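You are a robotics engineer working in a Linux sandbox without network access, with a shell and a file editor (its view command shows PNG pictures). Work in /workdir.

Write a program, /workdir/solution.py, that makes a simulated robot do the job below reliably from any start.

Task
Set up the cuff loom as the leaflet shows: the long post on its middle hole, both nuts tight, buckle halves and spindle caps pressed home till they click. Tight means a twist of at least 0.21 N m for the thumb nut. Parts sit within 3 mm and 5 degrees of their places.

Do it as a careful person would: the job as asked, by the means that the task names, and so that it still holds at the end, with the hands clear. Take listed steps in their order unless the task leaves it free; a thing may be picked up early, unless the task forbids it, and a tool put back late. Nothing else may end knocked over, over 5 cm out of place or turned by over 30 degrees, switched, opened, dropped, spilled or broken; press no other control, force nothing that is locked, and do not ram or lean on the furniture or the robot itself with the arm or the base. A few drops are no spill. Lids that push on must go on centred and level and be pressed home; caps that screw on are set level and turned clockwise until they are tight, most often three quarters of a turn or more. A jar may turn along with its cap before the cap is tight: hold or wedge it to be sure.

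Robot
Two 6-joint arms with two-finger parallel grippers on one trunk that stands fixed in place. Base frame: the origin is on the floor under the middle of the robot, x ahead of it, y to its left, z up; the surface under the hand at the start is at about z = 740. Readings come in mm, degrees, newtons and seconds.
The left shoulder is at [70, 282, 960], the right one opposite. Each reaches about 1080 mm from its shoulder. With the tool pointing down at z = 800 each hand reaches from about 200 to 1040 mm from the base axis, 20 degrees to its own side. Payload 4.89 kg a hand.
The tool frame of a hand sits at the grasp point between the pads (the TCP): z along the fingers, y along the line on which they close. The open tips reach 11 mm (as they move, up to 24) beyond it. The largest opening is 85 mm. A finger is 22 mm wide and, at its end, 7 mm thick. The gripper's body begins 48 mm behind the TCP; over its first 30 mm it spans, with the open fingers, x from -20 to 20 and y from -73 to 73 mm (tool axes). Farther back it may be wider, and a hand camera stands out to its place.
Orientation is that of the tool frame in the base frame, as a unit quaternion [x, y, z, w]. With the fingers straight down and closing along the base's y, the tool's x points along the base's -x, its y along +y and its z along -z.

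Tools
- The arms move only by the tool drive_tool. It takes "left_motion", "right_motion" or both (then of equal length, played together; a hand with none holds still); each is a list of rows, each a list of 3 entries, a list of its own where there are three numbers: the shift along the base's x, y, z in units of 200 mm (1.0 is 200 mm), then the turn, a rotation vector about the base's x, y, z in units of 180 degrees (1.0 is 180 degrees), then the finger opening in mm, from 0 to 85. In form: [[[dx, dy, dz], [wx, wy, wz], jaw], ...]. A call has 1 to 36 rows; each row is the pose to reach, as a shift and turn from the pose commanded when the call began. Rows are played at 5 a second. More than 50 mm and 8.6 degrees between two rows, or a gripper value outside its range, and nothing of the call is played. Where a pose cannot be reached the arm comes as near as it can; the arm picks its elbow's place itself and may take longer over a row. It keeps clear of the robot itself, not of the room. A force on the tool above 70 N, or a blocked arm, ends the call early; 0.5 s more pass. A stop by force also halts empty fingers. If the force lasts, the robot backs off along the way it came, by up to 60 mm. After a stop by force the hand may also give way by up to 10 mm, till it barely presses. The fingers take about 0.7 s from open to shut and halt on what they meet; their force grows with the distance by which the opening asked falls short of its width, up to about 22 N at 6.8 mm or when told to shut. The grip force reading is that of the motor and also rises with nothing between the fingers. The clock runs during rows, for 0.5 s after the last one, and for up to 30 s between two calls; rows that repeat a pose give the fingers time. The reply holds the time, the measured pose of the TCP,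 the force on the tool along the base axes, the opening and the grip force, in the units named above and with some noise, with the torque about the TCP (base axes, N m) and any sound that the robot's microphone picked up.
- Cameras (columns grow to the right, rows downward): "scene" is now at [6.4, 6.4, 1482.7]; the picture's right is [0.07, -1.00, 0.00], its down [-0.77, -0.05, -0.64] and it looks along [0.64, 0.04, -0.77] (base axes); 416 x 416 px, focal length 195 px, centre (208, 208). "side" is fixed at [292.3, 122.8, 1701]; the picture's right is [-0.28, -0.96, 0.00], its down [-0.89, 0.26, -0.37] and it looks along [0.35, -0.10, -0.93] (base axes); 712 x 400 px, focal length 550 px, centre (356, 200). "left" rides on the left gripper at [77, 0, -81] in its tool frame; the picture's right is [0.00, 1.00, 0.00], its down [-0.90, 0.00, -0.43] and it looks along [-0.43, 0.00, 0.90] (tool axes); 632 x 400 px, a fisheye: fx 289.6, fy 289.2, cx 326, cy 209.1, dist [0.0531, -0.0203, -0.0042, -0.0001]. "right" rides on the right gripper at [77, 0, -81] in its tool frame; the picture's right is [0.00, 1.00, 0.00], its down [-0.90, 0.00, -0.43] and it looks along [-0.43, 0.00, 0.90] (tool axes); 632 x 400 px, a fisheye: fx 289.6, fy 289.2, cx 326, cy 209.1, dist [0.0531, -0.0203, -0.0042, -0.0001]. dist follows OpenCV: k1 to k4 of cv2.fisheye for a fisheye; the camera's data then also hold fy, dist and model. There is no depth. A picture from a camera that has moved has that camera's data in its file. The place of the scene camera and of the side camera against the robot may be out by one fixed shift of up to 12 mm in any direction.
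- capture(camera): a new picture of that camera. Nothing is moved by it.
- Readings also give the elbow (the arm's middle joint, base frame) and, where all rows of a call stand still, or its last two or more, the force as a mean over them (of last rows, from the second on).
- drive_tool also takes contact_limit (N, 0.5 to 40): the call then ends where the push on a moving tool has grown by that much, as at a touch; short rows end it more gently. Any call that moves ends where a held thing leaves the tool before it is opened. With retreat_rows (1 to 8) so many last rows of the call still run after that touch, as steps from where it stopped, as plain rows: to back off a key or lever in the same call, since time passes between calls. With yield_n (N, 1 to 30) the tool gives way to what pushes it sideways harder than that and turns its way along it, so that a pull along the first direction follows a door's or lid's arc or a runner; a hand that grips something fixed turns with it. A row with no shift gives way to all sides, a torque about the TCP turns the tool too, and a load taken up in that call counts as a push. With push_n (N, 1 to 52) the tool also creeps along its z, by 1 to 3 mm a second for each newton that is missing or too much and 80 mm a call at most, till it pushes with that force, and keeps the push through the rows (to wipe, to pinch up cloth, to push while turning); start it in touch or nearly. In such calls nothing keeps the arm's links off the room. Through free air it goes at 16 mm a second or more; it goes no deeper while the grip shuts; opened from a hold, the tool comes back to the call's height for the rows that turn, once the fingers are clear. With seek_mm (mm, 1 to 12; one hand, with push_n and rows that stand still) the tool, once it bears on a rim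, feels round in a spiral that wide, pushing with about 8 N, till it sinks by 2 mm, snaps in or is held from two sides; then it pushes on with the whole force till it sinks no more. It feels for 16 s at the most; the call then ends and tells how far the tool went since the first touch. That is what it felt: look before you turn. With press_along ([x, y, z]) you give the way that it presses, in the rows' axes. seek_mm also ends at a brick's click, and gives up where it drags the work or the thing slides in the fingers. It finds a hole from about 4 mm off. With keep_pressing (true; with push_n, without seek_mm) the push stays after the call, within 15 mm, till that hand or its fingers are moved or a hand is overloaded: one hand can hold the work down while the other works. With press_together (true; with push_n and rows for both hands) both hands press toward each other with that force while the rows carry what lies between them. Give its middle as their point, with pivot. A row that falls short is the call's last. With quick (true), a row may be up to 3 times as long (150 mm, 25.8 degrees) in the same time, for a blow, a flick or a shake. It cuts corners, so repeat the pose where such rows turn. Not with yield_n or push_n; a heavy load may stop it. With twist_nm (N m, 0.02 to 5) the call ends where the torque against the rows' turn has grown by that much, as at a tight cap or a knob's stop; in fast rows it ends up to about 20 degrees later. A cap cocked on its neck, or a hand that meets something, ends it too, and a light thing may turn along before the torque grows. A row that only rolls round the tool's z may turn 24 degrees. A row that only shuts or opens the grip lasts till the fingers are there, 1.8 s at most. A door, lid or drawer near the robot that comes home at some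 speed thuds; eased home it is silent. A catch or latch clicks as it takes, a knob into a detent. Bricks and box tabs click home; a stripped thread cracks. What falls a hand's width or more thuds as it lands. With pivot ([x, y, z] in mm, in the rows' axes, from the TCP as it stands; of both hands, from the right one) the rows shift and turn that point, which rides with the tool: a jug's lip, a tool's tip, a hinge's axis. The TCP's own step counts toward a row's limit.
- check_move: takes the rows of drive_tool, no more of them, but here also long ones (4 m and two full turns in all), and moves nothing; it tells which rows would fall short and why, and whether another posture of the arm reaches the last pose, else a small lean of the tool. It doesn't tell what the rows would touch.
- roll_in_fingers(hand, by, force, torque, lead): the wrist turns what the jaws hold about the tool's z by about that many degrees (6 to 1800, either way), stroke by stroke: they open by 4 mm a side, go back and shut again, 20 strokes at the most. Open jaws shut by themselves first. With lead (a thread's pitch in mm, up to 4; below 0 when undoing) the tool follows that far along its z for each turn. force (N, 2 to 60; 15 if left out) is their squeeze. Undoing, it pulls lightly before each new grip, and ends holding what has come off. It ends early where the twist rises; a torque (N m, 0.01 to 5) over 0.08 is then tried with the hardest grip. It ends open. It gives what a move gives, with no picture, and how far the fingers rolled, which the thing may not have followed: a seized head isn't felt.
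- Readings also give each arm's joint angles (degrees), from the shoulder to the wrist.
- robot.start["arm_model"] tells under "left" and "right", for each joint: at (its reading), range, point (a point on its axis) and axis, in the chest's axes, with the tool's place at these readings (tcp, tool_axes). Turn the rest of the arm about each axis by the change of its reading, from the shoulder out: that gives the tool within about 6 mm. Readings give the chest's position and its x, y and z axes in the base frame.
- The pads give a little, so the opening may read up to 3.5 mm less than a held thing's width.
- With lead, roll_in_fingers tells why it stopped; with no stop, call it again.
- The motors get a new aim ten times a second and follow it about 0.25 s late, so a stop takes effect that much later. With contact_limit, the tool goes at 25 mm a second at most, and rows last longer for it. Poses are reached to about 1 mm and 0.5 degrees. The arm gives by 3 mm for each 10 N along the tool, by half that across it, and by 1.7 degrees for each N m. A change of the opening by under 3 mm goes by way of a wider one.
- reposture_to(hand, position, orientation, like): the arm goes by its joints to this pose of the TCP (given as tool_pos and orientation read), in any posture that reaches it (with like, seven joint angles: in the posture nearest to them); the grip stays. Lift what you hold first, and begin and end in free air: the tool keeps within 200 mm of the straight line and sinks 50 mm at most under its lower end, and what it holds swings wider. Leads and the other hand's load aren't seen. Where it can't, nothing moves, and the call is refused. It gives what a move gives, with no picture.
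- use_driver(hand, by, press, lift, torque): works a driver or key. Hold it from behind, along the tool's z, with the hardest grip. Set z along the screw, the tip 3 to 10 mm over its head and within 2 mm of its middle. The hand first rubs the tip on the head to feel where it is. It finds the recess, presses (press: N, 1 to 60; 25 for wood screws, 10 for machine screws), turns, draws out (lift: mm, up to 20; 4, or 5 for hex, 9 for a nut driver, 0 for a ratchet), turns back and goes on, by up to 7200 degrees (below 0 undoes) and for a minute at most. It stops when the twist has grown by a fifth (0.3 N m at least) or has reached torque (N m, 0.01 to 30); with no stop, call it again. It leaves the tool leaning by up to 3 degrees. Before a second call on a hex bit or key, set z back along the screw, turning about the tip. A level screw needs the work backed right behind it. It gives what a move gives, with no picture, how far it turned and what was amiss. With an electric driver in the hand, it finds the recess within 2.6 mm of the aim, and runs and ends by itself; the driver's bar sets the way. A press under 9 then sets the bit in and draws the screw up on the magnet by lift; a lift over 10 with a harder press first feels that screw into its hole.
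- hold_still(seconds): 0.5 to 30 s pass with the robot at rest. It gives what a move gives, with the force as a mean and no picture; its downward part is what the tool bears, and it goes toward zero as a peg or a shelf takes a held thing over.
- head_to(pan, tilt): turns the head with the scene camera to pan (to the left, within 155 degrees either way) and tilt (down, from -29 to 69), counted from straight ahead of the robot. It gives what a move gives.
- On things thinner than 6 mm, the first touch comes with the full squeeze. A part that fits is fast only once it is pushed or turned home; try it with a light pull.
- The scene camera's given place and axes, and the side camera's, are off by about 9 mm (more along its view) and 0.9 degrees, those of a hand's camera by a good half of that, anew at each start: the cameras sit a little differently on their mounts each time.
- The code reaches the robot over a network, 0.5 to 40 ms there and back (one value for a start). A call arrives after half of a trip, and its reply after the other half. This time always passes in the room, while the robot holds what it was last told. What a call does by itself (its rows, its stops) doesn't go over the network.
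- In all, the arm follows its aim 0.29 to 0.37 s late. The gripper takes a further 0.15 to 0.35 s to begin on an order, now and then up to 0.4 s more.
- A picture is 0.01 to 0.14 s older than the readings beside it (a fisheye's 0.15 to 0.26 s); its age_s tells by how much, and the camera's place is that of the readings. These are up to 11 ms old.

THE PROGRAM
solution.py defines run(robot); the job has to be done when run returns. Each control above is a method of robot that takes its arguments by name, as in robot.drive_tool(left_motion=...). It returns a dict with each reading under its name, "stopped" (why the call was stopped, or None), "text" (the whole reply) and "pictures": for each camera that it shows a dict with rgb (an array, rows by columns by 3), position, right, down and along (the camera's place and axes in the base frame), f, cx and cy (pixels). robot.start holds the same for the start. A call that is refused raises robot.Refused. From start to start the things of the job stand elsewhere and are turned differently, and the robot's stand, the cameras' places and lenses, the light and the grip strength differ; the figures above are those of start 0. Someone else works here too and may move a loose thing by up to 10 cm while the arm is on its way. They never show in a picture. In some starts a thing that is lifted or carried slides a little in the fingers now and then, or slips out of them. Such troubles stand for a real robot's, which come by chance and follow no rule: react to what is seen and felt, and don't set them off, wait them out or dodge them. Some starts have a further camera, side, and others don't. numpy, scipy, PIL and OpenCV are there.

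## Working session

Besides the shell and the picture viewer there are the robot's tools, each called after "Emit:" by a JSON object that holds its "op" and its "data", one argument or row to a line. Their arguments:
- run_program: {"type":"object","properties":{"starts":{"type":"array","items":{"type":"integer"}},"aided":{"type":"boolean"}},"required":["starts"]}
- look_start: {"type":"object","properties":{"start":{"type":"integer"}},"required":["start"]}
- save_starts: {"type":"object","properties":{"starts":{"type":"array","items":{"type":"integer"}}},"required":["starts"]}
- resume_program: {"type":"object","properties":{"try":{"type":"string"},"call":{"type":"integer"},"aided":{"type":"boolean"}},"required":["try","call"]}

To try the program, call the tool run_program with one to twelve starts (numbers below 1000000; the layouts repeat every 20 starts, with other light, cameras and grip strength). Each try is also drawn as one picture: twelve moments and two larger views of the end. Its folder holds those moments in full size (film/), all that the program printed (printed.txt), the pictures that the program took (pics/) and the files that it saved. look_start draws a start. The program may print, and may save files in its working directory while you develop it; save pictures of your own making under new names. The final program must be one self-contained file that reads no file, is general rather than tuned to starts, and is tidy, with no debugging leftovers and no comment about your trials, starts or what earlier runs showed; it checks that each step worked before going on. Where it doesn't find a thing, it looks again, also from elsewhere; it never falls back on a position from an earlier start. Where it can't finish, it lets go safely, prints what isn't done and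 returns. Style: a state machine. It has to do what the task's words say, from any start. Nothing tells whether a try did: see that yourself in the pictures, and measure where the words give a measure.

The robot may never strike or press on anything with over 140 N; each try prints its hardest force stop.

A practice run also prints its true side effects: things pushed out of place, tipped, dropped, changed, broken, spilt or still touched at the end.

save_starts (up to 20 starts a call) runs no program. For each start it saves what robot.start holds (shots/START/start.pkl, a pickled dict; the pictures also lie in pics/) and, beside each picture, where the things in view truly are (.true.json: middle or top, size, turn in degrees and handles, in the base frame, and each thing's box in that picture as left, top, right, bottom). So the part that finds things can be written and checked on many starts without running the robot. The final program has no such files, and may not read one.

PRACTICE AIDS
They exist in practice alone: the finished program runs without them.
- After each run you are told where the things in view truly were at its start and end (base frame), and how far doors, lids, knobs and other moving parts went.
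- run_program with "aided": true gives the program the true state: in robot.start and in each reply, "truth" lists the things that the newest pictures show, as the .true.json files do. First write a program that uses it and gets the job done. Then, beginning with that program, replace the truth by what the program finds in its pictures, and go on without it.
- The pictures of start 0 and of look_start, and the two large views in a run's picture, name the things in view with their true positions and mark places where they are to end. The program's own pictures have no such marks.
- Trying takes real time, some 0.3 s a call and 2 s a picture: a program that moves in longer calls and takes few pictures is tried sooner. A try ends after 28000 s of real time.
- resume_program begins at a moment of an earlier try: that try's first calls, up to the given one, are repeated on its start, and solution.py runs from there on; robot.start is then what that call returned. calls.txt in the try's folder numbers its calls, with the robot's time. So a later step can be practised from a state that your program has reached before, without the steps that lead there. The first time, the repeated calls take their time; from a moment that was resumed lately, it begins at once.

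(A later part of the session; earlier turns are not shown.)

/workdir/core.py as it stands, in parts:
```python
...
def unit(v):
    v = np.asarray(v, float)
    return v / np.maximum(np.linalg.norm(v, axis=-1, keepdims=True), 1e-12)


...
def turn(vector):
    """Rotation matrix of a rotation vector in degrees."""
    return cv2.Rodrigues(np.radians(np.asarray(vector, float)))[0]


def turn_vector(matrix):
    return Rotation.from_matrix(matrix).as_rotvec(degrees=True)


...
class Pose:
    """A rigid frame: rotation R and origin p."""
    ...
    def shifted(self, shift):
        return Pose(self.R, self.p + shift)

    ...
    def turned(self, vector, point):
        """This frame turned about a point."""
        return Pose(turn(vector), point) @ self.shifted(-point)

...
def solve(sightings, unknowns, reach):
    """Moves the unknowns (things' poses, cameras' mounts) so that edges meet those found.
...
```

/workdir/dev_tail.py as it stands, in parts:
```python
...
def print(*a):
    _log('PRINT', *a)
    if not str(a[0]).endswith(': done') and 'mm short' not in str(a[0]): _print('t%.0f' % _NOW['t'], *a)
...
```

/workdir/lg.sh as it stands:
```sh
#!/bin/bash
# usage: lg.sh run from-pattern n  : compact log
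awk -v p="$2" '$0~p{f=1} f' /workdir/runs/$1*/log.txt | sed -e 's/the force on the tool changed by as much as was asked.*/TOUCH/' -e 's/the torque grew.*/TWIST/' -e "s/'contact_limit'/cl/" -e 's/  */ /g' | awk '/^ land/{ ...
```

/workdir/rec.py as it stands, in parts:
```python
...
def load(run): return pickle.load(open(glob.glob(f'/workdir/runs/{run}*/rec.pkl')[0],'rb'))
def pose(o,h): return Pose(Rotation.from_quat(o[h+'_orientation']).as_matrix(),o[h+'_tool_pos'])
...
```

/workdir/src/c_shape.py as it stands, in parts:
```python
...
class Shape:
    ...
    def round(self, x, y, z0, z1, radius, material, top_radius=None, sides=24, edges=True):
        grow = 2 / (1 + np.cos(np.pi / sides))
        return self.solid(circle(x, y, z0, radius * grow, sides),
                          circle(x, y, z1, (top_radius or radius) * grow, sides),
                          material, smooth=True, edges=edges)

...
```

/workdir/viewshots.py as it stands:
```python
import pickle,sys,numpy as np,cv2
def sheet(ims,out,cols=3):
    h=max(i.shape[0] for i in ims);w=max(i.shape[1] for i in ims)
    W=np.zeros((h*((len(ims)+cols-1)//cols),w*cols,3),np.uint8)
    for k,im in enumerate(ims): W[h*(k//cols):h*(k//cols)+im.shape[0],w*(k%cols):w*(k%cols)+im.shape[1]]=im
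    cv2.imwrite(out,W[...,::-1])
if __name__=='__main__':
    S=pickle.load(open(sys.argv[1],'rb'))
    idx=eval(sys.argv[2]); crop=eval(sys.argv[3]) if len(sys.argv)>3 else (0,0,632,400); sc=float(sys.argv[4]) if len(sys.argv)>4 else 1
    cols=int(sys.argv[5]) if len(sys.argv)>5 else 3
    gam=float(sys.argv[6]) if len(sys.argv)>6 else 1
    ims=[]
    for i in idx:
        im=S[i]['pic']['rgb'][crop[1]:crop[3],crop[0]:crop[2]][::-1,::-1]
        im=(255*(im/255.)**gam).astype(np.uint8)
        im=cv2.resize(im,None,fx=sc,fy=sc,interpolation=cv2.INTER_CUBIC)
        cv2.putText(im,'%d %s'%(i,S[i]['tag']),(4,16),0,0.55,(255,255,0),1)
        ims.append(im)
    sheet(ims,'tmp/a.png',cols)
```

```bash
cd /workdir; ./lg.sh 018_start47 'STATE locate short' 52; echo; echo ......; ./lg.sh 018_start47 'STATE locate nut of the long' 62 200
```

```text
STATE locate short post t63
 taking cost 4.1 right [ 755.51 -120.72 781.98] yaw 109.1 tilt 180.0 w 40 56.0 pen 0.0
 #24 l t97 [429.4 538.9 997.6] yaw -179.9 tilt 0.1 F [ 0.3 -0.2 -0.7] Tz -0.01 w 85.2 j6 -38.0   land [-0.6 -1.1 -2.4]
 #25 r t104 [ 753.5 -121.7 884. ] yaw 109.0 tilt 0.0 F [ 0.5 -1.4 0.1] Tz -0.04 w 72.6 j6 84.0   land [-2.01 -0.98 -2.1 ]
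 #26 capture pic 11
 settle locate short post merit 0.90 [ 754.95 -120.24 740. ] yaw -70.8 tilt 0.0 moved [-0.02 0.01 0. ] truth-est [ 0.51 -0.46 -0.55] tilt 90
STATE pick short post t104
 taking cost 4.1 right [ 754.95 -120.24 781.98] yaw 109.2 tilt 180.0 w 40 56.0 pen 0.0
 #27 r t106 [ 755.8 -120.5 884.5] yaw 109.0 tilt 0.0 F [ 0.2 -0.6 -0.3] Tz 0.01 w 56.0 j6 84.1   land [ 0.85 -0.26 0.5 ]
 #28 r t112 [ 757. -120. 783.4] yaw 109.0 tilt 0.0 F [ 0.3 -0.2 1.2] Tz 0.02 w 56.0 j6 84.1 {cl: 4.0}  land [2.05 0.24 1.42]
 #29 r t114 [ 757. -120. 783.6] yaw 109.2 tilt 0.0 F [0.5 0.9 0.2] Tz 0.02 w 40.4 j6 83.9   land [1.74 0.2 1.4 ]
 #30 r t116 [ 758.2 -118. 884.6] yaw 109.2 tilt 0.2 F [ 0.2 -0.5 -1.5] Tz -0.02 w 40.4 j6 84.1   land [2.68 2.17 1. ]
STATE carry short post t116
 #31 r t120 [544.3 62.8 883. ] yaw 94.8 tilt 0.4 F [ 0.6 -0.4 -2.1] Tz 0.01 w 40.4 j6 118.7   land [-1.94 -1.78 -0.6 ]
STATE aim short post t120
 #32 capture pic 12
 settle measure_held short post merit 0.92 [543.95 63.78 839.1 ] yaw -84.9 tilt 0.4 moved [-0.33 0.22 -0.31] truth-est [ 0.48 -1.12 0.24] tilt 90
 held merit 0.92 change [ 0.24 -0.31 0.31] [-0. -0. -0.34] truth-est [ 0.48 -1.12 0.24] tilt 90
 bed share 0.78 [552.23 -14.83 740. ] yaw -85.5 tilt 0.0 moved [-0.39 0.89 0. ]
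STATE insert short post t120
 #33 r t122 [538.4 124.7 882.7] yaw 94.3 tilt 0.5 F [ 0.3 -0.1 -0.9] Tz -0.01 w 40.4 j6 123.6   land [-3. -0.35 -0.81]
 #34 r t125 [543. 124.5 834.6] yaw 94.3 tilt 0.4 F [ 0. -0.5 -0.5] Tz 0.01 w 40.4 j6 123.7 {cl: 4.0}  land [ 1.6 -0.55 1.69]
 #35 r t127 [542.2 124.3 821.1] yaw 94.3 tilt 0.2 F [-0.7 1.1 -1.4] Tz 0.01 w 40.4 j6 123.6 {cl: 4.0} | stopped in row 10 (right hand): TOUCH  land [ 0.64 -0.7 -0.01]
PRINT short post: stopped 19.2 mm short of its place
 #36 r t129 [543.1 124.3 833.2] yaw 94.3 tilt 0.4 F [-0.1 -0.3 -1.4] Tz 0.01 w 40.4 j6 123.6   land [ 1.44 -0.59 0.29]
STATE aim short post t129
 #37 capture pic 13
 settle measure_held short post merit 0.91 [543. 124.77 789.33] yaw -85.3 tilt 0.4 moved [0.01 0.04 0.05] truth-est [ 0.46 -0.51 0.21] tilt 90
 held merit 0.91 change [ 0.04 0.01 -0.05] [ 0. 0. -0.1] truth-est [ 0.46 -0.51 0.21] tilt 90
 bed share 0.82 [552.69 -15.5 740. ] yaw -85.3 tilt 0.0 moved [ 0.46 -0.67 0. ]
STATE insert short post t129
 #38 r t130 [542.1 123. 833. ] yaw 94.3 tilt 0.4 F [ 0.7 0.2 -1.9] Tz 0.03 w 40.4 j6 123.6   land [ 0.77 -1.3 0.04]
 #39 r t132 [543.3 123.1 825.6] yaw 94.3 tilt 0.1 F [ 0.8 -0.9 -0.4] Tz -0.02 w 40.4 j6 123.5 {cl: 4.0} | stopped in row 8 (right hand): TOUCH  land [ 1.88 -1.05 -0.01]
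PRINT short post: stopped 23.7 mm short of its place
 #40 r t133 [542.5 124.4 833. ] yaw 94.3 tilt 0.1 F [-0.1 0.3 -1.1] Tz -0.02 w 40.4 j6 123.6   land [0.8 0.41 0.13]
STATE aim short post t133
 #41 capture pic 14
 settle measure_held short post merit 0.90 [542.36 125.1 789.19] yaw -85.2 tilt 0.1 moved [0.01 0.05 0.05] truth-est [ 0.07 -0.71 0.28] tilt 90
 held merit 0.90 change [ 0.05 0.02 -0.05] [ 0. -0. -0.05] truth-est [ 0.07 -0.71 0.28] tilt 90
 bed share 0.80 [552.69 -15.54 740. ] yaw -85.2 tilt 0.0 moved [-0. -0.04 0. ]
STATE insert short post t133
 #42 r t135 [542.5 124.4 833. ] yaw 94.3 tilt 0.1 F [ 0.1 -0.3 -1.7] Tz 0.01 w 40.4 j6 123.6   land [0.16 0.1 0.11]
 #43 r t137 [542.9 123.4 825.6] yaw 94.3 tilt 0.1 F [-0.3 -0.5 -1.5] Tz 0.03 w 40.4 j6 123.5 {cl: 4.0} | stopped in row 8 (right hand): TOUCH  land [ 0.54 -0.92 0. ]
PRINT short post: stopped 23.8 mm short of its place
 #44 r t138 [542.7 122.6 832.5] yaw 94.3 tilt 0.1 F [ 0.9 -0.1 -1.8] Tz 0.02 w 40.4 j6 123.5   land [ 0.26 -1.58 -0.31]
STATE aim short post t138
 #45 capture pic 15
 settle measure_held short post merit 0.92 [542.57 123.28 788.69] yaw -85.2 tilt 0.1 moved [ 0.02 -0.02 0. ] truth-est [ 0.85 -0.89 -0.22] tilt 90
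 held merit 0.92 change [-0.02 0.02 -0. ] [0. 0. 0.03] truth-est [ 0.85 -0.89 -0.22] tilt 90
 bed share 0.82 [552.58 -15.21 740. ] yaw -85.2 tilt 0.0 moved [-0.11 0.33 0. ]
STATE insert short post t138

......

STATE locate nut of the long post t349
 taking cost 2.4 right [ 751.31 -218.53 770.77] yaw 176.8 tilt 180.0 w 29.5 45.5 pen 0.0
 #121 l t355 [ 428.1 542.2 1000.6] yaw 179.8 tilt 0.3 F [-0.1 0. -0.2] Tz 0.02 w 45.0 j6 -38.6   land [-1.9 2.2 0.6]
 #122 r t361 [ 753.2 -219.5 865.6] yaw 177.0 tilt 0.2 F [-0.3 0.4 0.4] Tz 0.0 w 62.5 j6 8.5   land [ 1.89 -0.97 0.6 ]
 #123 capture pic 25
 settle locate thumb nut merit 0.89 [ 750.91 -218.27 740. ] yaw -3.9 tilt 0.0 moved [-0.42 0.02 0. ] truth-est [ 0.09 0.27 -0.5 ] tilt 0
STATE pick nut of the long post t361
 taking cost 2.4 right [ 750.91 -218.27 770.77] yaw 180.0 tilt 180.0 w 29.5 45.5 pen 0.0
 #124 r t363 [ 752.3 -219.5 865.9] yaw 179.5 tilt 0.2 F [-0.1 0.3 -0.2] Tz 0.01 w 45.2 j6 5.9   land [ 1.39 -1.23 0.81]
 #125 r t369 [ 751.2 -217. 770.2] yaw 179.5 tilt 0.2 F [ 0.1 0.3 -0.6] Tz 0.0 w 45.2 j6 6.1 {cl: 4.0}  land [ 0.29 1.27 -0.57]
 #126 r t370 [ 751.3 -216.9 770.2] yaw 179.8 tilt 0.3 F [ 0. 0.4 -0.8] Tz -0.03 w 0.0 j6 5.9   land [ 0.35 1.18 -0.49]
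PRINT nut of the long post: the fingers closed to 0 mm, not on the part
STATE recover nut of the long post t370
 #127 r hold_still t371 [ 751.3 -216.9 770.2] yaw 179.8 tilt 0.2 F [ 1. -0.4 1.1] Tz -0.01 w 0.0 j6 5.9 {'seconds': 0.5}
 #128 r t373 [ 751.3 -216.9 770.2] yaw 179.8 tilt 0.3 F [0.1 0.6 0. ] Tz 0.0 w 12.0 j6 5.9 
 #129 r t375 [ 750.7 -216.1 889.9] yaw 179.8 tilt 0.3 F [ 0.7 -0.7 0.3] Tz 0.0 w 12.0 j6 6.0   land [-0.6 0.8 -0.1]
STATE search nut of the long post t375
 #130 r t378 [ 755.1 -227.9 925.5] yaw 120.3 tilt 0.1 F [-0.2 0. -0.2] Tz 0.01 w 85.2 j6 64.4   land [-0.81 -0.97 0.5 ]
 #131 capture pic 26
 #132 r t382 [ 770.7 -217.6 924.3] yaw -179.7 tilt 0.3 F [-0.1 -0.3 0. ] Tz -0.01 w 85.2 j6 5.1   land [-0.21 0.67 -0.7 ]
 #133 capture pic 27
 #134 r t385 [ 756.7 -210.4 925.3] yaw -119.7 tilt 0.3 F [-0.1 0.2 0.2] Tz 0.03 w 85.2 j6 -54.1   land [ 0.79 -0.79 0.3 ]
 #135 capture pic 28
 bed share 0.78 [551.93 -16.41 740. ] yaw -85.1 tilt 0.0 moved [-0.84 -0.51 0. ]
 standing thumb nut 0.87 [ 838. -240. 747.] t0; thumb nut 0.51 [ 742. -496. 748.] t0;
 candidates thumb nut 0.87 [ 838. -240. 747.] t0; thumb nut 0.43 [ 742. -496. 748.] t0; truth-est [ 0.31 0.25 -0.5 ] tilt 0
STATE search nut of the long post t385
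 #136 r t391 [ 784.6 -250.5 923.6] yaw 120.3 tilt 0.3 F [-0.3 -0.3 0.7] Tz 0.01 w 85.2 j6 62.4   land [-0.4 -1.59 -1.4 ]
 #137 capture pic 29
 #138 r t394 [ 800.3 -240.9 926.1] yaw 179.8 tilt 0.0 F [ 0.4 -0.2 -0.8] Tz -0.01 w 85.2 j6 3.6   land [ 0.3 -0.65 1.1 ]
 #139 capture pic 30
 #140 r t398 [ 784.5 -231.3 925.9] yaw -119.9 tilt 0.3 F [0.7 0.1 0.4] Tz -0.02 w 85.2 j6 -55.8   land [-0.5 0.29 0.9 ]
 #141 capture pic 31
 bed share 0.78 [551.71 -16.08 740. ] yaw -85.1 tilt 0.0 moved [-0.22 0.33 0. ]
 standing thumb nut 0.86 [ 838. -240. 747.] t0; thumb nut 0.55 [ 746. -495. 748.] t0;
 candidates thumb nut 0.86 [ 838. -240. 747.] t0; thumb nut 0.47 [ 746. -495. 748.] t0; truth-est [ 0.28 0.27 -0.5 ] tilt 0
STATE choose nut of the long post t398
STATE locate nut of the long post t398
 taking cost 3.1 right [ 837.72 -240.27 770.77] yaw -179.5 tilt 180.0 w 29.5 45.5 pen 0.0
 #142 r t403 [ 836.6 -237. 864.6] yaw -179.5 tilt 0.2 F [-0.3 0.2 0.4] Tz 0.05 w 61.5 j6 3.0   land [-1.12 3.27 -0.4 ]
 #143 capture pic 32
 settle locate thumb nut merit 0.88 [ 837.56 -240.17 740. ] yaw 1.4 tilt 0.0 moved [-0.43 0.03 0. ] truth-est [ 0.44 0.17 -0.5 ] tilt 0
STATE pick nut of the long post t403
 taking cost 3.1 right [ 837.56 -240.17 770.77] yaw 180.0 tilt 180.0 w 29.5 45.5 pen 0.0
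 #144 r t404 [ 837.9 -241.3 864.6] yaw 180.0 tilt 0.2 F [0.6 0.4 0. ] Tz 0.01 w 45.1 j6 3.2   land [ 0.34 -1.13 0. ]
 #145 r t410 [ 839.2 -243.6 770.9] yaw 180.0 tilt 0.2 F [-1. 0.1 -0.6] Tz 0.0 w 45.1 j6 3.0 {cl: 4.0}  land [ 1.64 -3.43 0.13]
 #146 r t412 [ 839.3 -243.8 771.2] yaw 180.0 tilt 0.0 F [-0.1 0.1 -0.1] Tz 0.02 w 27.6 j6 3.0   land [ 0.1 -0.2 0.3]
 #147 r t414 [ 838.8 -242.1 871.5] yaw 180.0 tilt 0.0 F [-0.3 -0.3 -0.8] Tz 0.03 w 27.6 j6 3.2   land [-0.42 1.53 0.27]
STATE carry nut of the long post t414
 #148 r t420 [ 562.3 -132.9 870.9] yaw -85.2 tilt 0.3 F [-0.7 -0.2 -1.7] Tz 0.0 w 27.6 j6 -78.2   land [ 0.46 1. -0.3 ]
STATE aim nut of the long post t420
 #149 capture pic 33
 settle measure_held thumb nut merit 0.92 [ 562.74 -135.76 839.94] yaw 94.8 tilt 0.3 moved [ 0.16 -1.09 0.24] truth-est [ 0.3 0.75 -0.44] tilt 0
 held merit 0.92 change [ 1.1 -0.07 -0.23] [-0. -0. -0.] truth-est [ 0.3 0.75 -0.44] tilt 0
 bed share 0.77 [551.59 -16.23 740. ] yaw -85.0 tilt 0.0 moved [-0.13 -0.15 0. ]
STATE insert nut of the long post t420
 #150 r t421 [ 564.7 -178.6 872.4] yaw -84.9 tilt 0.3 F [ 0.2 -0.5 -0.8] Tz 0.03 w 27.6 j6 -83.4   land [-0.96 -0.82 1.24]
 #151 r t424 [ 564.8 -176.9 819.5] yaw -84.8 tilt 0.3 F [-0.1 0.4 -0.3] Tz 0.01 w 27.6 j6 -83.2 {cl: 4.0}  land [-0.86 0.88 -0.47]
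 #152 r t427 [ 566. -177.6 808.9] yaw -84.9 tilt 0.3 F [ 0.3 -0.6 -1.6] Tz -0.01 w 27.6 j6 -83.2 {cl: 4.0} | stopped in row 10 (right hand): TOUCH  land [0.4 0.12 0. ]
 #153 r t445 [ 563.6 -178.4 802.7] yaw -84.9 tilt 1.2 F [-0.3 14.6 6.6] Tz -0.01 w 27.6 j6 -83.8 {'push_n': 8, 'seek_mm': 4, 'press_along': [0.0, 0.0, -1.0]} | the right tool went since the first touc
STATE fasten nut of the long post t445
```

```bash
cd /workdir; cat > t9.py <<'EOF'
from rec import *
import sys
for run in sys.argv[1:]:
    R=load(run);last=R[0][2];seq={'left':[[]],'right':[[]]};rot=[];kinds={}
    for name,kw,o in R[1:]:
        if name=='capture':continue
        for h in seq:
            m=kw.get(h+'_motion')
            if m is None:
                if kw.get('hand')==h: seq[h].append([])
                continue
            e=pose(o,h).p-pose(last,h).p-200*np.array(m[-1][0])
            if o['stopped'] or 'push_n' in kw or 'twist_nm' in kw or np.abs(o[h+'_force']).max()>3: seq[h].append([]);continue
            L=np.linalg.norm(m[-1][0])*200
            if L>0: seq[h][-1].append(e)
            kinds.setdefault('0' if L==0 else '<5' if L<5 else '<30' if L<30 else '<150' if L<150 else 'big',[]).append(e)
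        last=o
    out=[]
    for lag in(1,2,3,5,8,12):
        v=[np.sum(s[i:i+lag],0) for h in seq for s in seq[h] for i in range(len(s)-lag+1)]
        out.append('%d:%.2f(%d)'%(lag,np.sqrt(np.mean(np.square(v))) if v else 0,len(v)))
    print(run,*out,'|',*['%s %.2f'%(k,np.sqrt(np.mean(np.square(v)))) for k,v in sorted(kinds.items())])
EOF
python3 t9.py 017_start4{0,1,2,3} 018_start4{4,5,6,7}
```

```text
017_start40 1:1.25(80) 2:1.20(76) 3:1.27(72) 5:1.30(64) 8:1.36(52) 12:1.45(39) | 0 0.32 <150 0.95 <30 0.79 <5 0.44 big 1.39
017_start41 1:0.64(68) 2:0.72(64) 3:0.70(61) 5:0.75(55) 8:0.83(46) 12:0.87(34) | 0 0.05 <150 0.54 <30 0.60 <5 0.36 big 0.67
017_start42 1:0.98(69) 2:1.16(57) 3:1.19(51) 5:1.21(41) 8:1.66(26) 12:1.89(12) | 0 0.37 <150 1.10 <30 0.76 <5 0.53 big 1.24
017_start43 1:0.97(70) 2:1.02(56) 3:1.17(50) 5:1.14(38) 8:1.15(23) 12:1.04(6) | 0 0.34 <150 1.02 <30 1.10 <5 0.56 big 1.30
018_start44 1:0.52(47) 2:0.51(43) 3:0.52(39) 5:0.55(31) 8:0.58(21) 12:0.64(9) | 0 0.05 <150 0.55 <30 0.47 <5 0.23 big 0.54
018_start45 1:0.74(153) 2:0.84(119) 3:0.82(87) 5:0.94(63) 8:1.16(27) 12:0.63(5) | 0 0.14 <150 1.04 <30 0.42 <5 0.31 big 0.56
018_start46 1:1.20(228) 2:1.41(189) 3:1.50(152) 5:1.51(124) 8:1.50(87) 12:1.22(58) | 0 0.21 <150 1.31 <30 0.79 <5 0.60 big 1.63
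018_start47 1:1.34(113) 2:1.43(92) 3:1.54(72) 5:1.61(60) 8:1.65(42) 12:1.67(21) | 0 0.27 <150 1.42 <30 0.97 <5 0.80 big 1.71
```

```bash
cd /workdir; cat > t10.py <<'EOF'
from rec import *
import sys
def model(R,h):
    st=R[0][2];m=st['arm_model'][h];return m,np.array(st['chest position'])
def fk(m,chest,q):
    T=Pose();J=[]
    for j,a in zip(m['joints'],q):
        ax=T.R@np.array(j['axis']);pt=T(j['point']);J.append((ax,pt))
        T=T@Pose().turned((a-j['at'])*np.array(j['axis']),np.array(j['point'],float))
    p=T(m['tcp']);return p+chest,np.array([np.r_[np.cross(ax,p-pt)*np.pi/180,ax] for ax,pt in J]).T
if __name__=='__main__':
  R=load(sys.argv[1]);print({k:(v if k!='joints' else v[:2]) for k,v in R[0][2]['arm_model']['left'].items()} if isinstance(R[0][2]['arm_model']['left'],dict) else R[0][2]['arm_model']['left'])
  print(R[5][2]['text'])
EOF
python3 t10.py 018_start47
```

```text
{'at': [11.23, 10.3, 0.0, 90.24, 100.54, 90.0, 11.23], 'range': [[-170.0, 170.0], [-95.0, 112.0], [0.0, 0.0], [2.0, 164.0], [-66.0, 273.0], [-170.0, 170.0], [-175.0, 175.0]], 'point': [[60.0, 420.0, 0.0], [33.1, 284.6, 0.0], [33.1, 284.6, 0.0], [133.2, 398.3, 418.1], [511.2, 323.3, 346.4], [486.5, 198.7, 346.4], [584.6, 179.3, 246.4]], 'axis': [[0.0, 0.0, -1.0], [0.1947, 0.9809, 0.0], [0.0, 0.0, 0.0], [0.1947, 0.9809, 0.0], [-0.1947, -0.9809, 0.0], [0.9809, -0.1947, 0.0], [0.0, 0.0001, 1.0]], 'slides': [False, False, False, False, False, False, False], 'tcp': [584.6, 179.2, 104.4], 'tool_axes': [[-1.0, 0.0, 0.0], [0.0, 1.0, -0.0001], [0.0, -0.0001, -1.0]]}
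taken
```

```bash
cd /workdir; cat > t10.py <<'EOF'
from rec import *
import sys
def fk(m,q):
    T=Pose();J=[]
    for k in(0,1,3,4,5,6):
        ax=np.array(m['axis'][k]);pt=np.array(m['point'][k]);J.append((T.R@ax,T(pt)))
        T=T@Pose().turned((q[k]-m['at'][k])*ax,pt)
    p=T(m['tcp']);return p,np.array([np.r_[np.cross(ax,p-pt)*np.pi/180,ax] for ax,pt in J]).T
def table(run,h):
    R=load(run);m=R[0][2]['arm_model'][h];last=R[0][2];C=pose(last,h);out=[];n=0
    for name,kw,o in R[1:]:
        n+=1
        if name=='capture':continue
        rows=kw.get(h+'_motion')
        if rows is None:
            if kw.get('hand')==h: C=pose(o,h);out.append(None)
            last=o;continue
        P=pose(o,h);C0=C;C=Pose(turn(180*np.array(rows[-1][1]))@C.R,C.p+200*np.array(rows[-1][0]))
        q=np.array(o[h+'_joint angles']);J=fk(m,q)[1];flag=''
        if o['stopped'] or 'push_n' in kw:
            if "row's line" in o['text']:
                w=unit(C.p-C0.p);C=C.shifted(w*((P.p-C.p)@w));flag='T'
            else: C=P;out.append(None);last=o;continue
        dq=(q-np.array(last[h+'_joint angles']))[[0,1,3,4,5,6]]
        e=np.r_[P.p-C.p,turn_vector(P.R@C.R.T)]
        out.append((n,dq,np.linalg.solve(J,e),e,flag,len(rows)));last=o
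    return out
if __name__=='__main__':
    for r in table(sys.argv[1],sys.argv[2])[:int(sys.argv[3])]:
        if r is None: print('--');continue
        print('#%3d'%r[0],'%2d'%r[5],' '.join('%6.1f'%x for x in r[1]),'|',' '.join('%5.2f'%x for x in r[2]),'|',' '.join('%4.1f'%x for x in r[3][:3]),r[4])
EOF
python3 t10.py 018_start47 right 60
```

```text
#  1 18  -47.8  -15.0   24.1    9.0    0.3  -47.9 |  0.20  0.15 -0.43 -0.39  0.23  0.09 |  0.8 -0.2  1.9 
#  7 23   51.6   28.6  -33.0   -4.4   -0.2  -38.5 | -0.05 -0.57  0.55  0.14  0.08 -0.22 | -3.0 -1.5  1.5 
#  9 14  -29.7   -7.4    8.8    1.2    0.2  -29.2 |  0.17  0.10 -0.52 -0.50  0.23  0.40 |  0.9  0.4  2.5 
# 11 20   16.0    7.5    8.0   15.8    0.0  105.2 | -0.02  0.36  0.02  0.18  0.09 -0.25 |  0.4 -0.6 -3.2 
# 13 18   -1.4   -1.4   13.1   11.7    0.1   74.2 |  0.19  0.09 -0.28 -0.11  0.13  0.16 |  1.4  1.0  0.9 
# 15 25    2.9    1.0   -0.5    0.4   -0.2 -147.2 | -0.07 -0.04  0.05 -0.07 -0.08 -0.14 | -0.5 -0.2 -0.1 
# 17 21  -39.6  -28.3    4.0  -24.5    0.3   35.5 |  0.20  0.10 -0.12 -0.07  0.27  0.16 |  0.1  0.0  0.2 
# 25 27   51.1   55.6  -52.2    3.6   -0.4  122.0 |  0.02 -0.06  0.34  0.30  0.08  0.14 | -1.0 -0.3 -1.4 
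# 27  2    0.0    0.3   -0.6   -0.3    0.0    0.1 | -0.01 -0.00  0.15  0.17  0.08  0.31 | -0.2 -0.6 -0.9 
# 28 27    0.0    6.9    3.9   10.8    0.0    0.0 | -0.00  0.12 -0.24 -0.10  0.08  0.35 |  1.2 -0.1  0.1 
# 29  1    0.0    0.0    0.0   -0.1    0.0   -0.2 | -0.00  0.10 -0.24 -0.12  0.08  0.10 |  1.2 -0.1  0.3 
# 30  7    0.2   -6.4   -4.7  -11.1    0.1    0.2 |  0.18  0.41 -0.74 -0.32  0.24  0.28 |  2.4  1.9  0.1 
# 31 20   20.2   -9.7   17.0    7.5   -0.5   34.6 | -0.08  0.06 -0.01  0.06 -0.19 -0.21 |  0.4  0.1 -0.5 
# 33  3    4.4    5.1   -8.6   -3.6    0.0    4.9 |  0.01  0.10 -0.05 -0.04 -0.34 -0.04 | -0.9  1.3 -0.8 
# 34 11    0.0    3.6    1.6    5.1    0.7    0.1 |  0.02  0.11 -0.39 -0.42  0.02 -0.15 |  0.7  0.7  0.8 
# 35 20    0.0    0.8    0.7    1.6   -0.1   -0.1 |  0.02  0.05 -0.12 -0.12 -0.06 -0.17 | -0.1  0.5  0.0 T
# 36  5    0.0   -0.8   -0.6   -1.4    0.1    0.0 |  0.02  0.15 -0.37 -0.37  0.08 -0.17 |  0.8  0.5  0.3 
# 38  2    0.0   -0.1    0.3    0.2    0.0    0.0 |  0.02  0.07 -0.19 -0.27  0.16 -0.11 |  0.4 -0.3  0.1 
# 39 20   -0.2    0.5    0.3    1.0   -0.2   -0.1 | -0.11  0.13 -0.27 -0.22 -0.03 -0.23 |  1.6 -0.2 -0.0 T
# 40  4    0.2   -0.4   -0.5   -1.0    0.1    0.1 |  0.02  0.18 -0.37 -0.28 -0.03 -0.11 |  0.8  1.1  0.1 
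# 42  2    0.0    0.0    0.0    0.0    0.0    0.0 |  0.04  0.11 -0.26 -0.22 -0.00 -0.08 |  0.3  0.8  0.1 
# 43 20   -0.1    0.5    0.5    0.9   -0.1   -0.1 | -0.04  0.07 -0.15 -0.16  0.02 -0.16 |  0.7 -0.2 -0.0 T
# 44  4   -0.1   -0.6   -0.2   -0.7    0.1    0.0 | -0.08  0.00  0.02 -0.05  0.02 -0.20 |  0.5 -1.0 -0.3 
# 46  2    0.2   -0.3    0.5    0.1    0.0    0.1 | -0.02 -0.13  0.15 -0.05  0.05 -0.11 | -0.5 -1.0  0.3 
# 47 20    0.0    0.6    0.1    0.8    0.0    0.0 | -0.07 -0.01 -0.00 -0.08  0.06 -0.15 |  0.6 -1.0 -0.0 T
# 48  4    0.1   -0.6   -0.2   -0.8    0.0    0.1 |  0.07 -0.04 -0.00 -0.11  0.06 -0.02 | -0.7  0.1  0.3 
# 50  2    0.0    0.2   -0.3   -0.2    0.0    0.0 |  0.02 -0.17  0.18 -0.06  0.10 -0.01 | -1.0 -0.9  0.7 
# 51 20    0.0    0.7    0.0    1.0   -0.3   -0.1 | -0.01  0.03 -0.02  0.14 -0.15 -0.03 |  0.2  0.9  0.0 T
# 52  4   -0.1   -0.6   -0.2   -0.8    0.0    0.0 | -0.06 -0.04  0.13  0.34 -0.17 -0.08 |  0.5  0.4  0.1 
# 54  2   -0.2    0.0    0.2    0.2    0.0   -0.2 | -0.06 -0.03  0.18  0.46 -0.22 -0.15 |  0.5  0.6 -0.1 
# 55 20    0.2    2.1    0.6    2.4    0.3    0.1 |  0.11  0.09 -0.14  0.03  0.16 -0.14 |  0.1  1.1 -0.0 T
# 56  1    0.0    0.0    0.0    0.0    0.0    0.0 |  0.11  0.09 -0.15  0.02  0.16 -0.15 |  0.2  1.1 -0.0 
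# 57  8   -0.1   -6.5   -4.7  -11.2    0.0   -0.1 |  0.01  0.13 -0.11  0.12  0.22 -0.24 |  1.3  0.1 -0.6 
# 59 27  -75.6  -50.9   47.2   -3.7   -0.1 -161.0 |  0.36  0.14 -0.05  0.11  0.05  0.33 |  1.3  1.6 -0.3 
#122 26   43.3   52.5  -43.8    8.6    0.1   46.2 |  0.01  0.26 -0.55 -0.32  0.18 -0.29 |  2.4 -0.4  0.5 
#124  2    0.0   -0.2    0.3    0.1    0.0   -2.6 | -0.01  0.21 -0.50 -0.33  0.21  0.30 |  2.1 -0.8  0.8 
#125 25    0.2    7.3    3.2   10.5    0.0    0.2 |  0.19  0.25 -0.41 -0.20  0.25  0.57 |  1.2  1.5 -0.5 
#126  1    0.0    0.0    0.0    0.0    0.0   -0.2 |  0.24  0.27 -0.47 -0.24  0.36  0.39 |  1.3  1.6 -0.5 
#128  1    0.0    0.0    0.0    0.0    0.0    0.0 |  0.24  0.27 -0.47 -0.24  0.36  0.39 |  1.3  1.6 -0.5 
#129  7    0.1   -8.8   -4.5  -13.4    0.1    0.1 |  0.31  0.27 -0.38 -0.16  0.36  0.46 |  0.7  2.4 -0.6 
#130 14   -1.1   -1.9   -2.5   -4.2   -0.3   58.4 |  0.06  0.17 -0.34 -0.36  0.02 -0.05 |  0.4  0.7  0.0 
#132 14    0.7    2.4   -3.9   -1.5   -0.2  -59.3 |  0.18  0.22 -0.17  0.14  0.05 -0.05 |  0.9  2.2 -1.1 
#134 14    0.6   -1.5    2.4    0.8   -0.1  -59.2 |  0.01  0.18 -0.21  0.17 -0.12 -0.19 |  1.9  0.9 -0.2 
#136 21   -3.3    2.2   -3.4   -1.0    0.0  116.5 | -0.06  0.17 -0.00  0.18 -0.17 -0.30 |  0.8 -0.1 -1.9 
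#138 14    0.8    2.4   -4.5   -2.2    0.3  -58.8 |  0.10  0.23 -0.46 -0.24  0.17  0.30 |  1.5  0.7  0.4 
#140 14    0.7   -1.8    3.2    1.4   -0.1  -59.4 |  0.07 -0.03  0.07  0.34 -0.11 -0.01 |  0.7  1.5  0.4 
#142 16   -0.7   10.0   -8.5    1.4   -0.1   58.8 |  0.31  0.16 -0.17  0.04 -0.06  0.37 |  0.0  4.5 -0.8 
#144  2   -0.3    0.1   -0.1    0.0    0.0    0.2 |  0.16  0.14 -0.12  0.08 -0.29  0.21 |  0.4  3.4 -0.8 
#145 25   -0.1    6.0    3.4    9.4    0.0   -0.2 | -0.04  0.24 -0.35 -0.05 -0.32  0.02 |  1.7  0.9 -0.7 
#146  1    0.0    0.0    0.0    0.0    0.2    0.0 |  0.02  0.25 -0.43 -0.13 -0.09  0.07 |  1.8  0.7 -0.4 
#147  7    0.1   -6.3   -4.0  -10.3    0.0    0.2 |  0.14  0.25 -0.40 -0.10 -0.09  0.20 |  1.3  2.4 -0.3 
#148 27   13.2  -27.0   46.1   19.3    0.1  -81.4 |  0.17  0.42 -0.48 -0.09  0.04  0.35 |  2.1  2.1 -0.9 
#150  3   -4.7   -2.3    3.1    0.9    0.0   -5.2 |  0.06  0.05 -0.19 -0.13  0.06  0.03 |  0.8  0.5  0.6 
#151 12    0.2    5.4    2.4    7.6    0.0    0.2 |  0.23  0.25 -0.21  0.09  0.08  0.10 |  0.7  2.0 -0.9 
#152 15    0.0    1.2    0.0    1.0    0.1    0.0 |  0.20  0.31 -0.63 -0.59  0.21  0.12 |  1.9  1.4  0.0 T
--
#154  1    0.1    0.0   -0.1   -0.1    0.1    0.0 |  0.01  0.00 -0.01 -0.00  0.00  0.01 |  0.0  0.1  0.0 
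#155  1    0.0    0.6   -0.8   -1.0    1.6    0.0 | -0.23  0.39 -0.03  0.20  0.55 -0.23 |  1.4 -4.3 -3.2 
#157  1    0.0    0.0    0.0    0.0    0.0    0.0 | -0.11  0.39  0.02  0.37  0.73 -0.12 |  1.4 -4.0 -3.1 
#158  6   -0.1   -8.8   -4.0  -12.7    0.0    0.0 | -0.22  0.32  0.35  0.64  0.73 -0.22 |  0.9 -5.1 -4.4 
```

```bash
cd /workdir; cat > t11.py <<'EOF'
from t10 import *
D=[]
for run in ['017_start40','017_start42','017_start43','018_start45','018_start46','018_start47']:
    R=load(run);last=R[0][2];d=[]
    for name,kw,o in R[1:]:
        if name=='capture':continue
        for h in('left','right'):
            m=kw.get(h+'_motion')
            if m is None or 'push_n' in kw or 'twist_nm' in kw or np.abs(o[h+'_force']).max()>3 or np.abs(last[h+'_force']).max()>3:continue
            if o['stopped'] and "row's line" not in o['text']: continue
            sh=200*np.array(m[-1][0]);e=pose(o,h).p-pose(last,h).p-sh;L=np.linalg.norm(sh)
            if o['stopped']:
                w=unit(sh);e-=w*(e@w);L=np.linalg.norm(pose(o,h).p-pose(last,h).p);n=int(o['stopped'].split('row')[1].split()[0]) if 'row' in o['stopped'][:16] else L/1.5
            else: n=len({tuple(np.round(r[0],6))+tuple(np.round(r[1],6)) for r in m})
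            d.append((L,n,np.mean(e[:2]**2),o['time_s']-last['time_s']))
        last=o
    d=np.array(d);s2=d[d[:,0]>150,2].mean();d[:,2]/=s2;D.append(d);print(run,np.sqrt(s2/2))
D=np.vstack(D)
for lo,hi in((0,1e-6),(1e-6,1),(1,2),(2,4),(4,8),(8,15),(15,40),(40,80),(80,150)):
    out=[]
    for a,b in((1,1),(2,3),(4,6),(7,12),(13,40)):
        k=(D[:,0]>=lo)&(D[:,0]<hi)&(D[:,1]>=a)&(D[:,1]<b+1)
        out.append('%5.2f(%3d)'%(D[k,2].mean(),k.sum()) if k.sum() else ' '*10)
    print('%4.0f-%3.0f'%(lo,hi),*out)
EOF
python3 t11.py
```

```text
017_start40 0.9952499459342116
017_start42 0.9218561216967981
017_start43 0.990481933758952
018_start45 0.39197591409026394
018_start46 1.133998469595797
018_start47 1.180640170439911
   0-  0  0.04(101)  0.00(  2)  0.09(  3)                      
   0-  1  0.16( 55)  0.63(  6)  0.19( 44)                      
   1-  2  0.23( 35)  0.15(  9)  0.10(  8)  0.20(  2)           
   2-  4  0.66(  7)  0.11( 20)  0.02(  2)                      
   4-  8  0.92(  1)  0.19( 12)  0.99(  1)  0.45(  9)           
   8- 15             0.33(  9)             0.49( 10)           
  15- 40  0.60(  4)  0.13(  4)             0.35( 49)  0.46( 28)
  40- 80  0.33(  2)  0.75( 37)  4.84( 22)  0.75( 22)  0.69( 17)
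  80-150                        0.97( 55)  0.36(  4)  0.94( 59)
```

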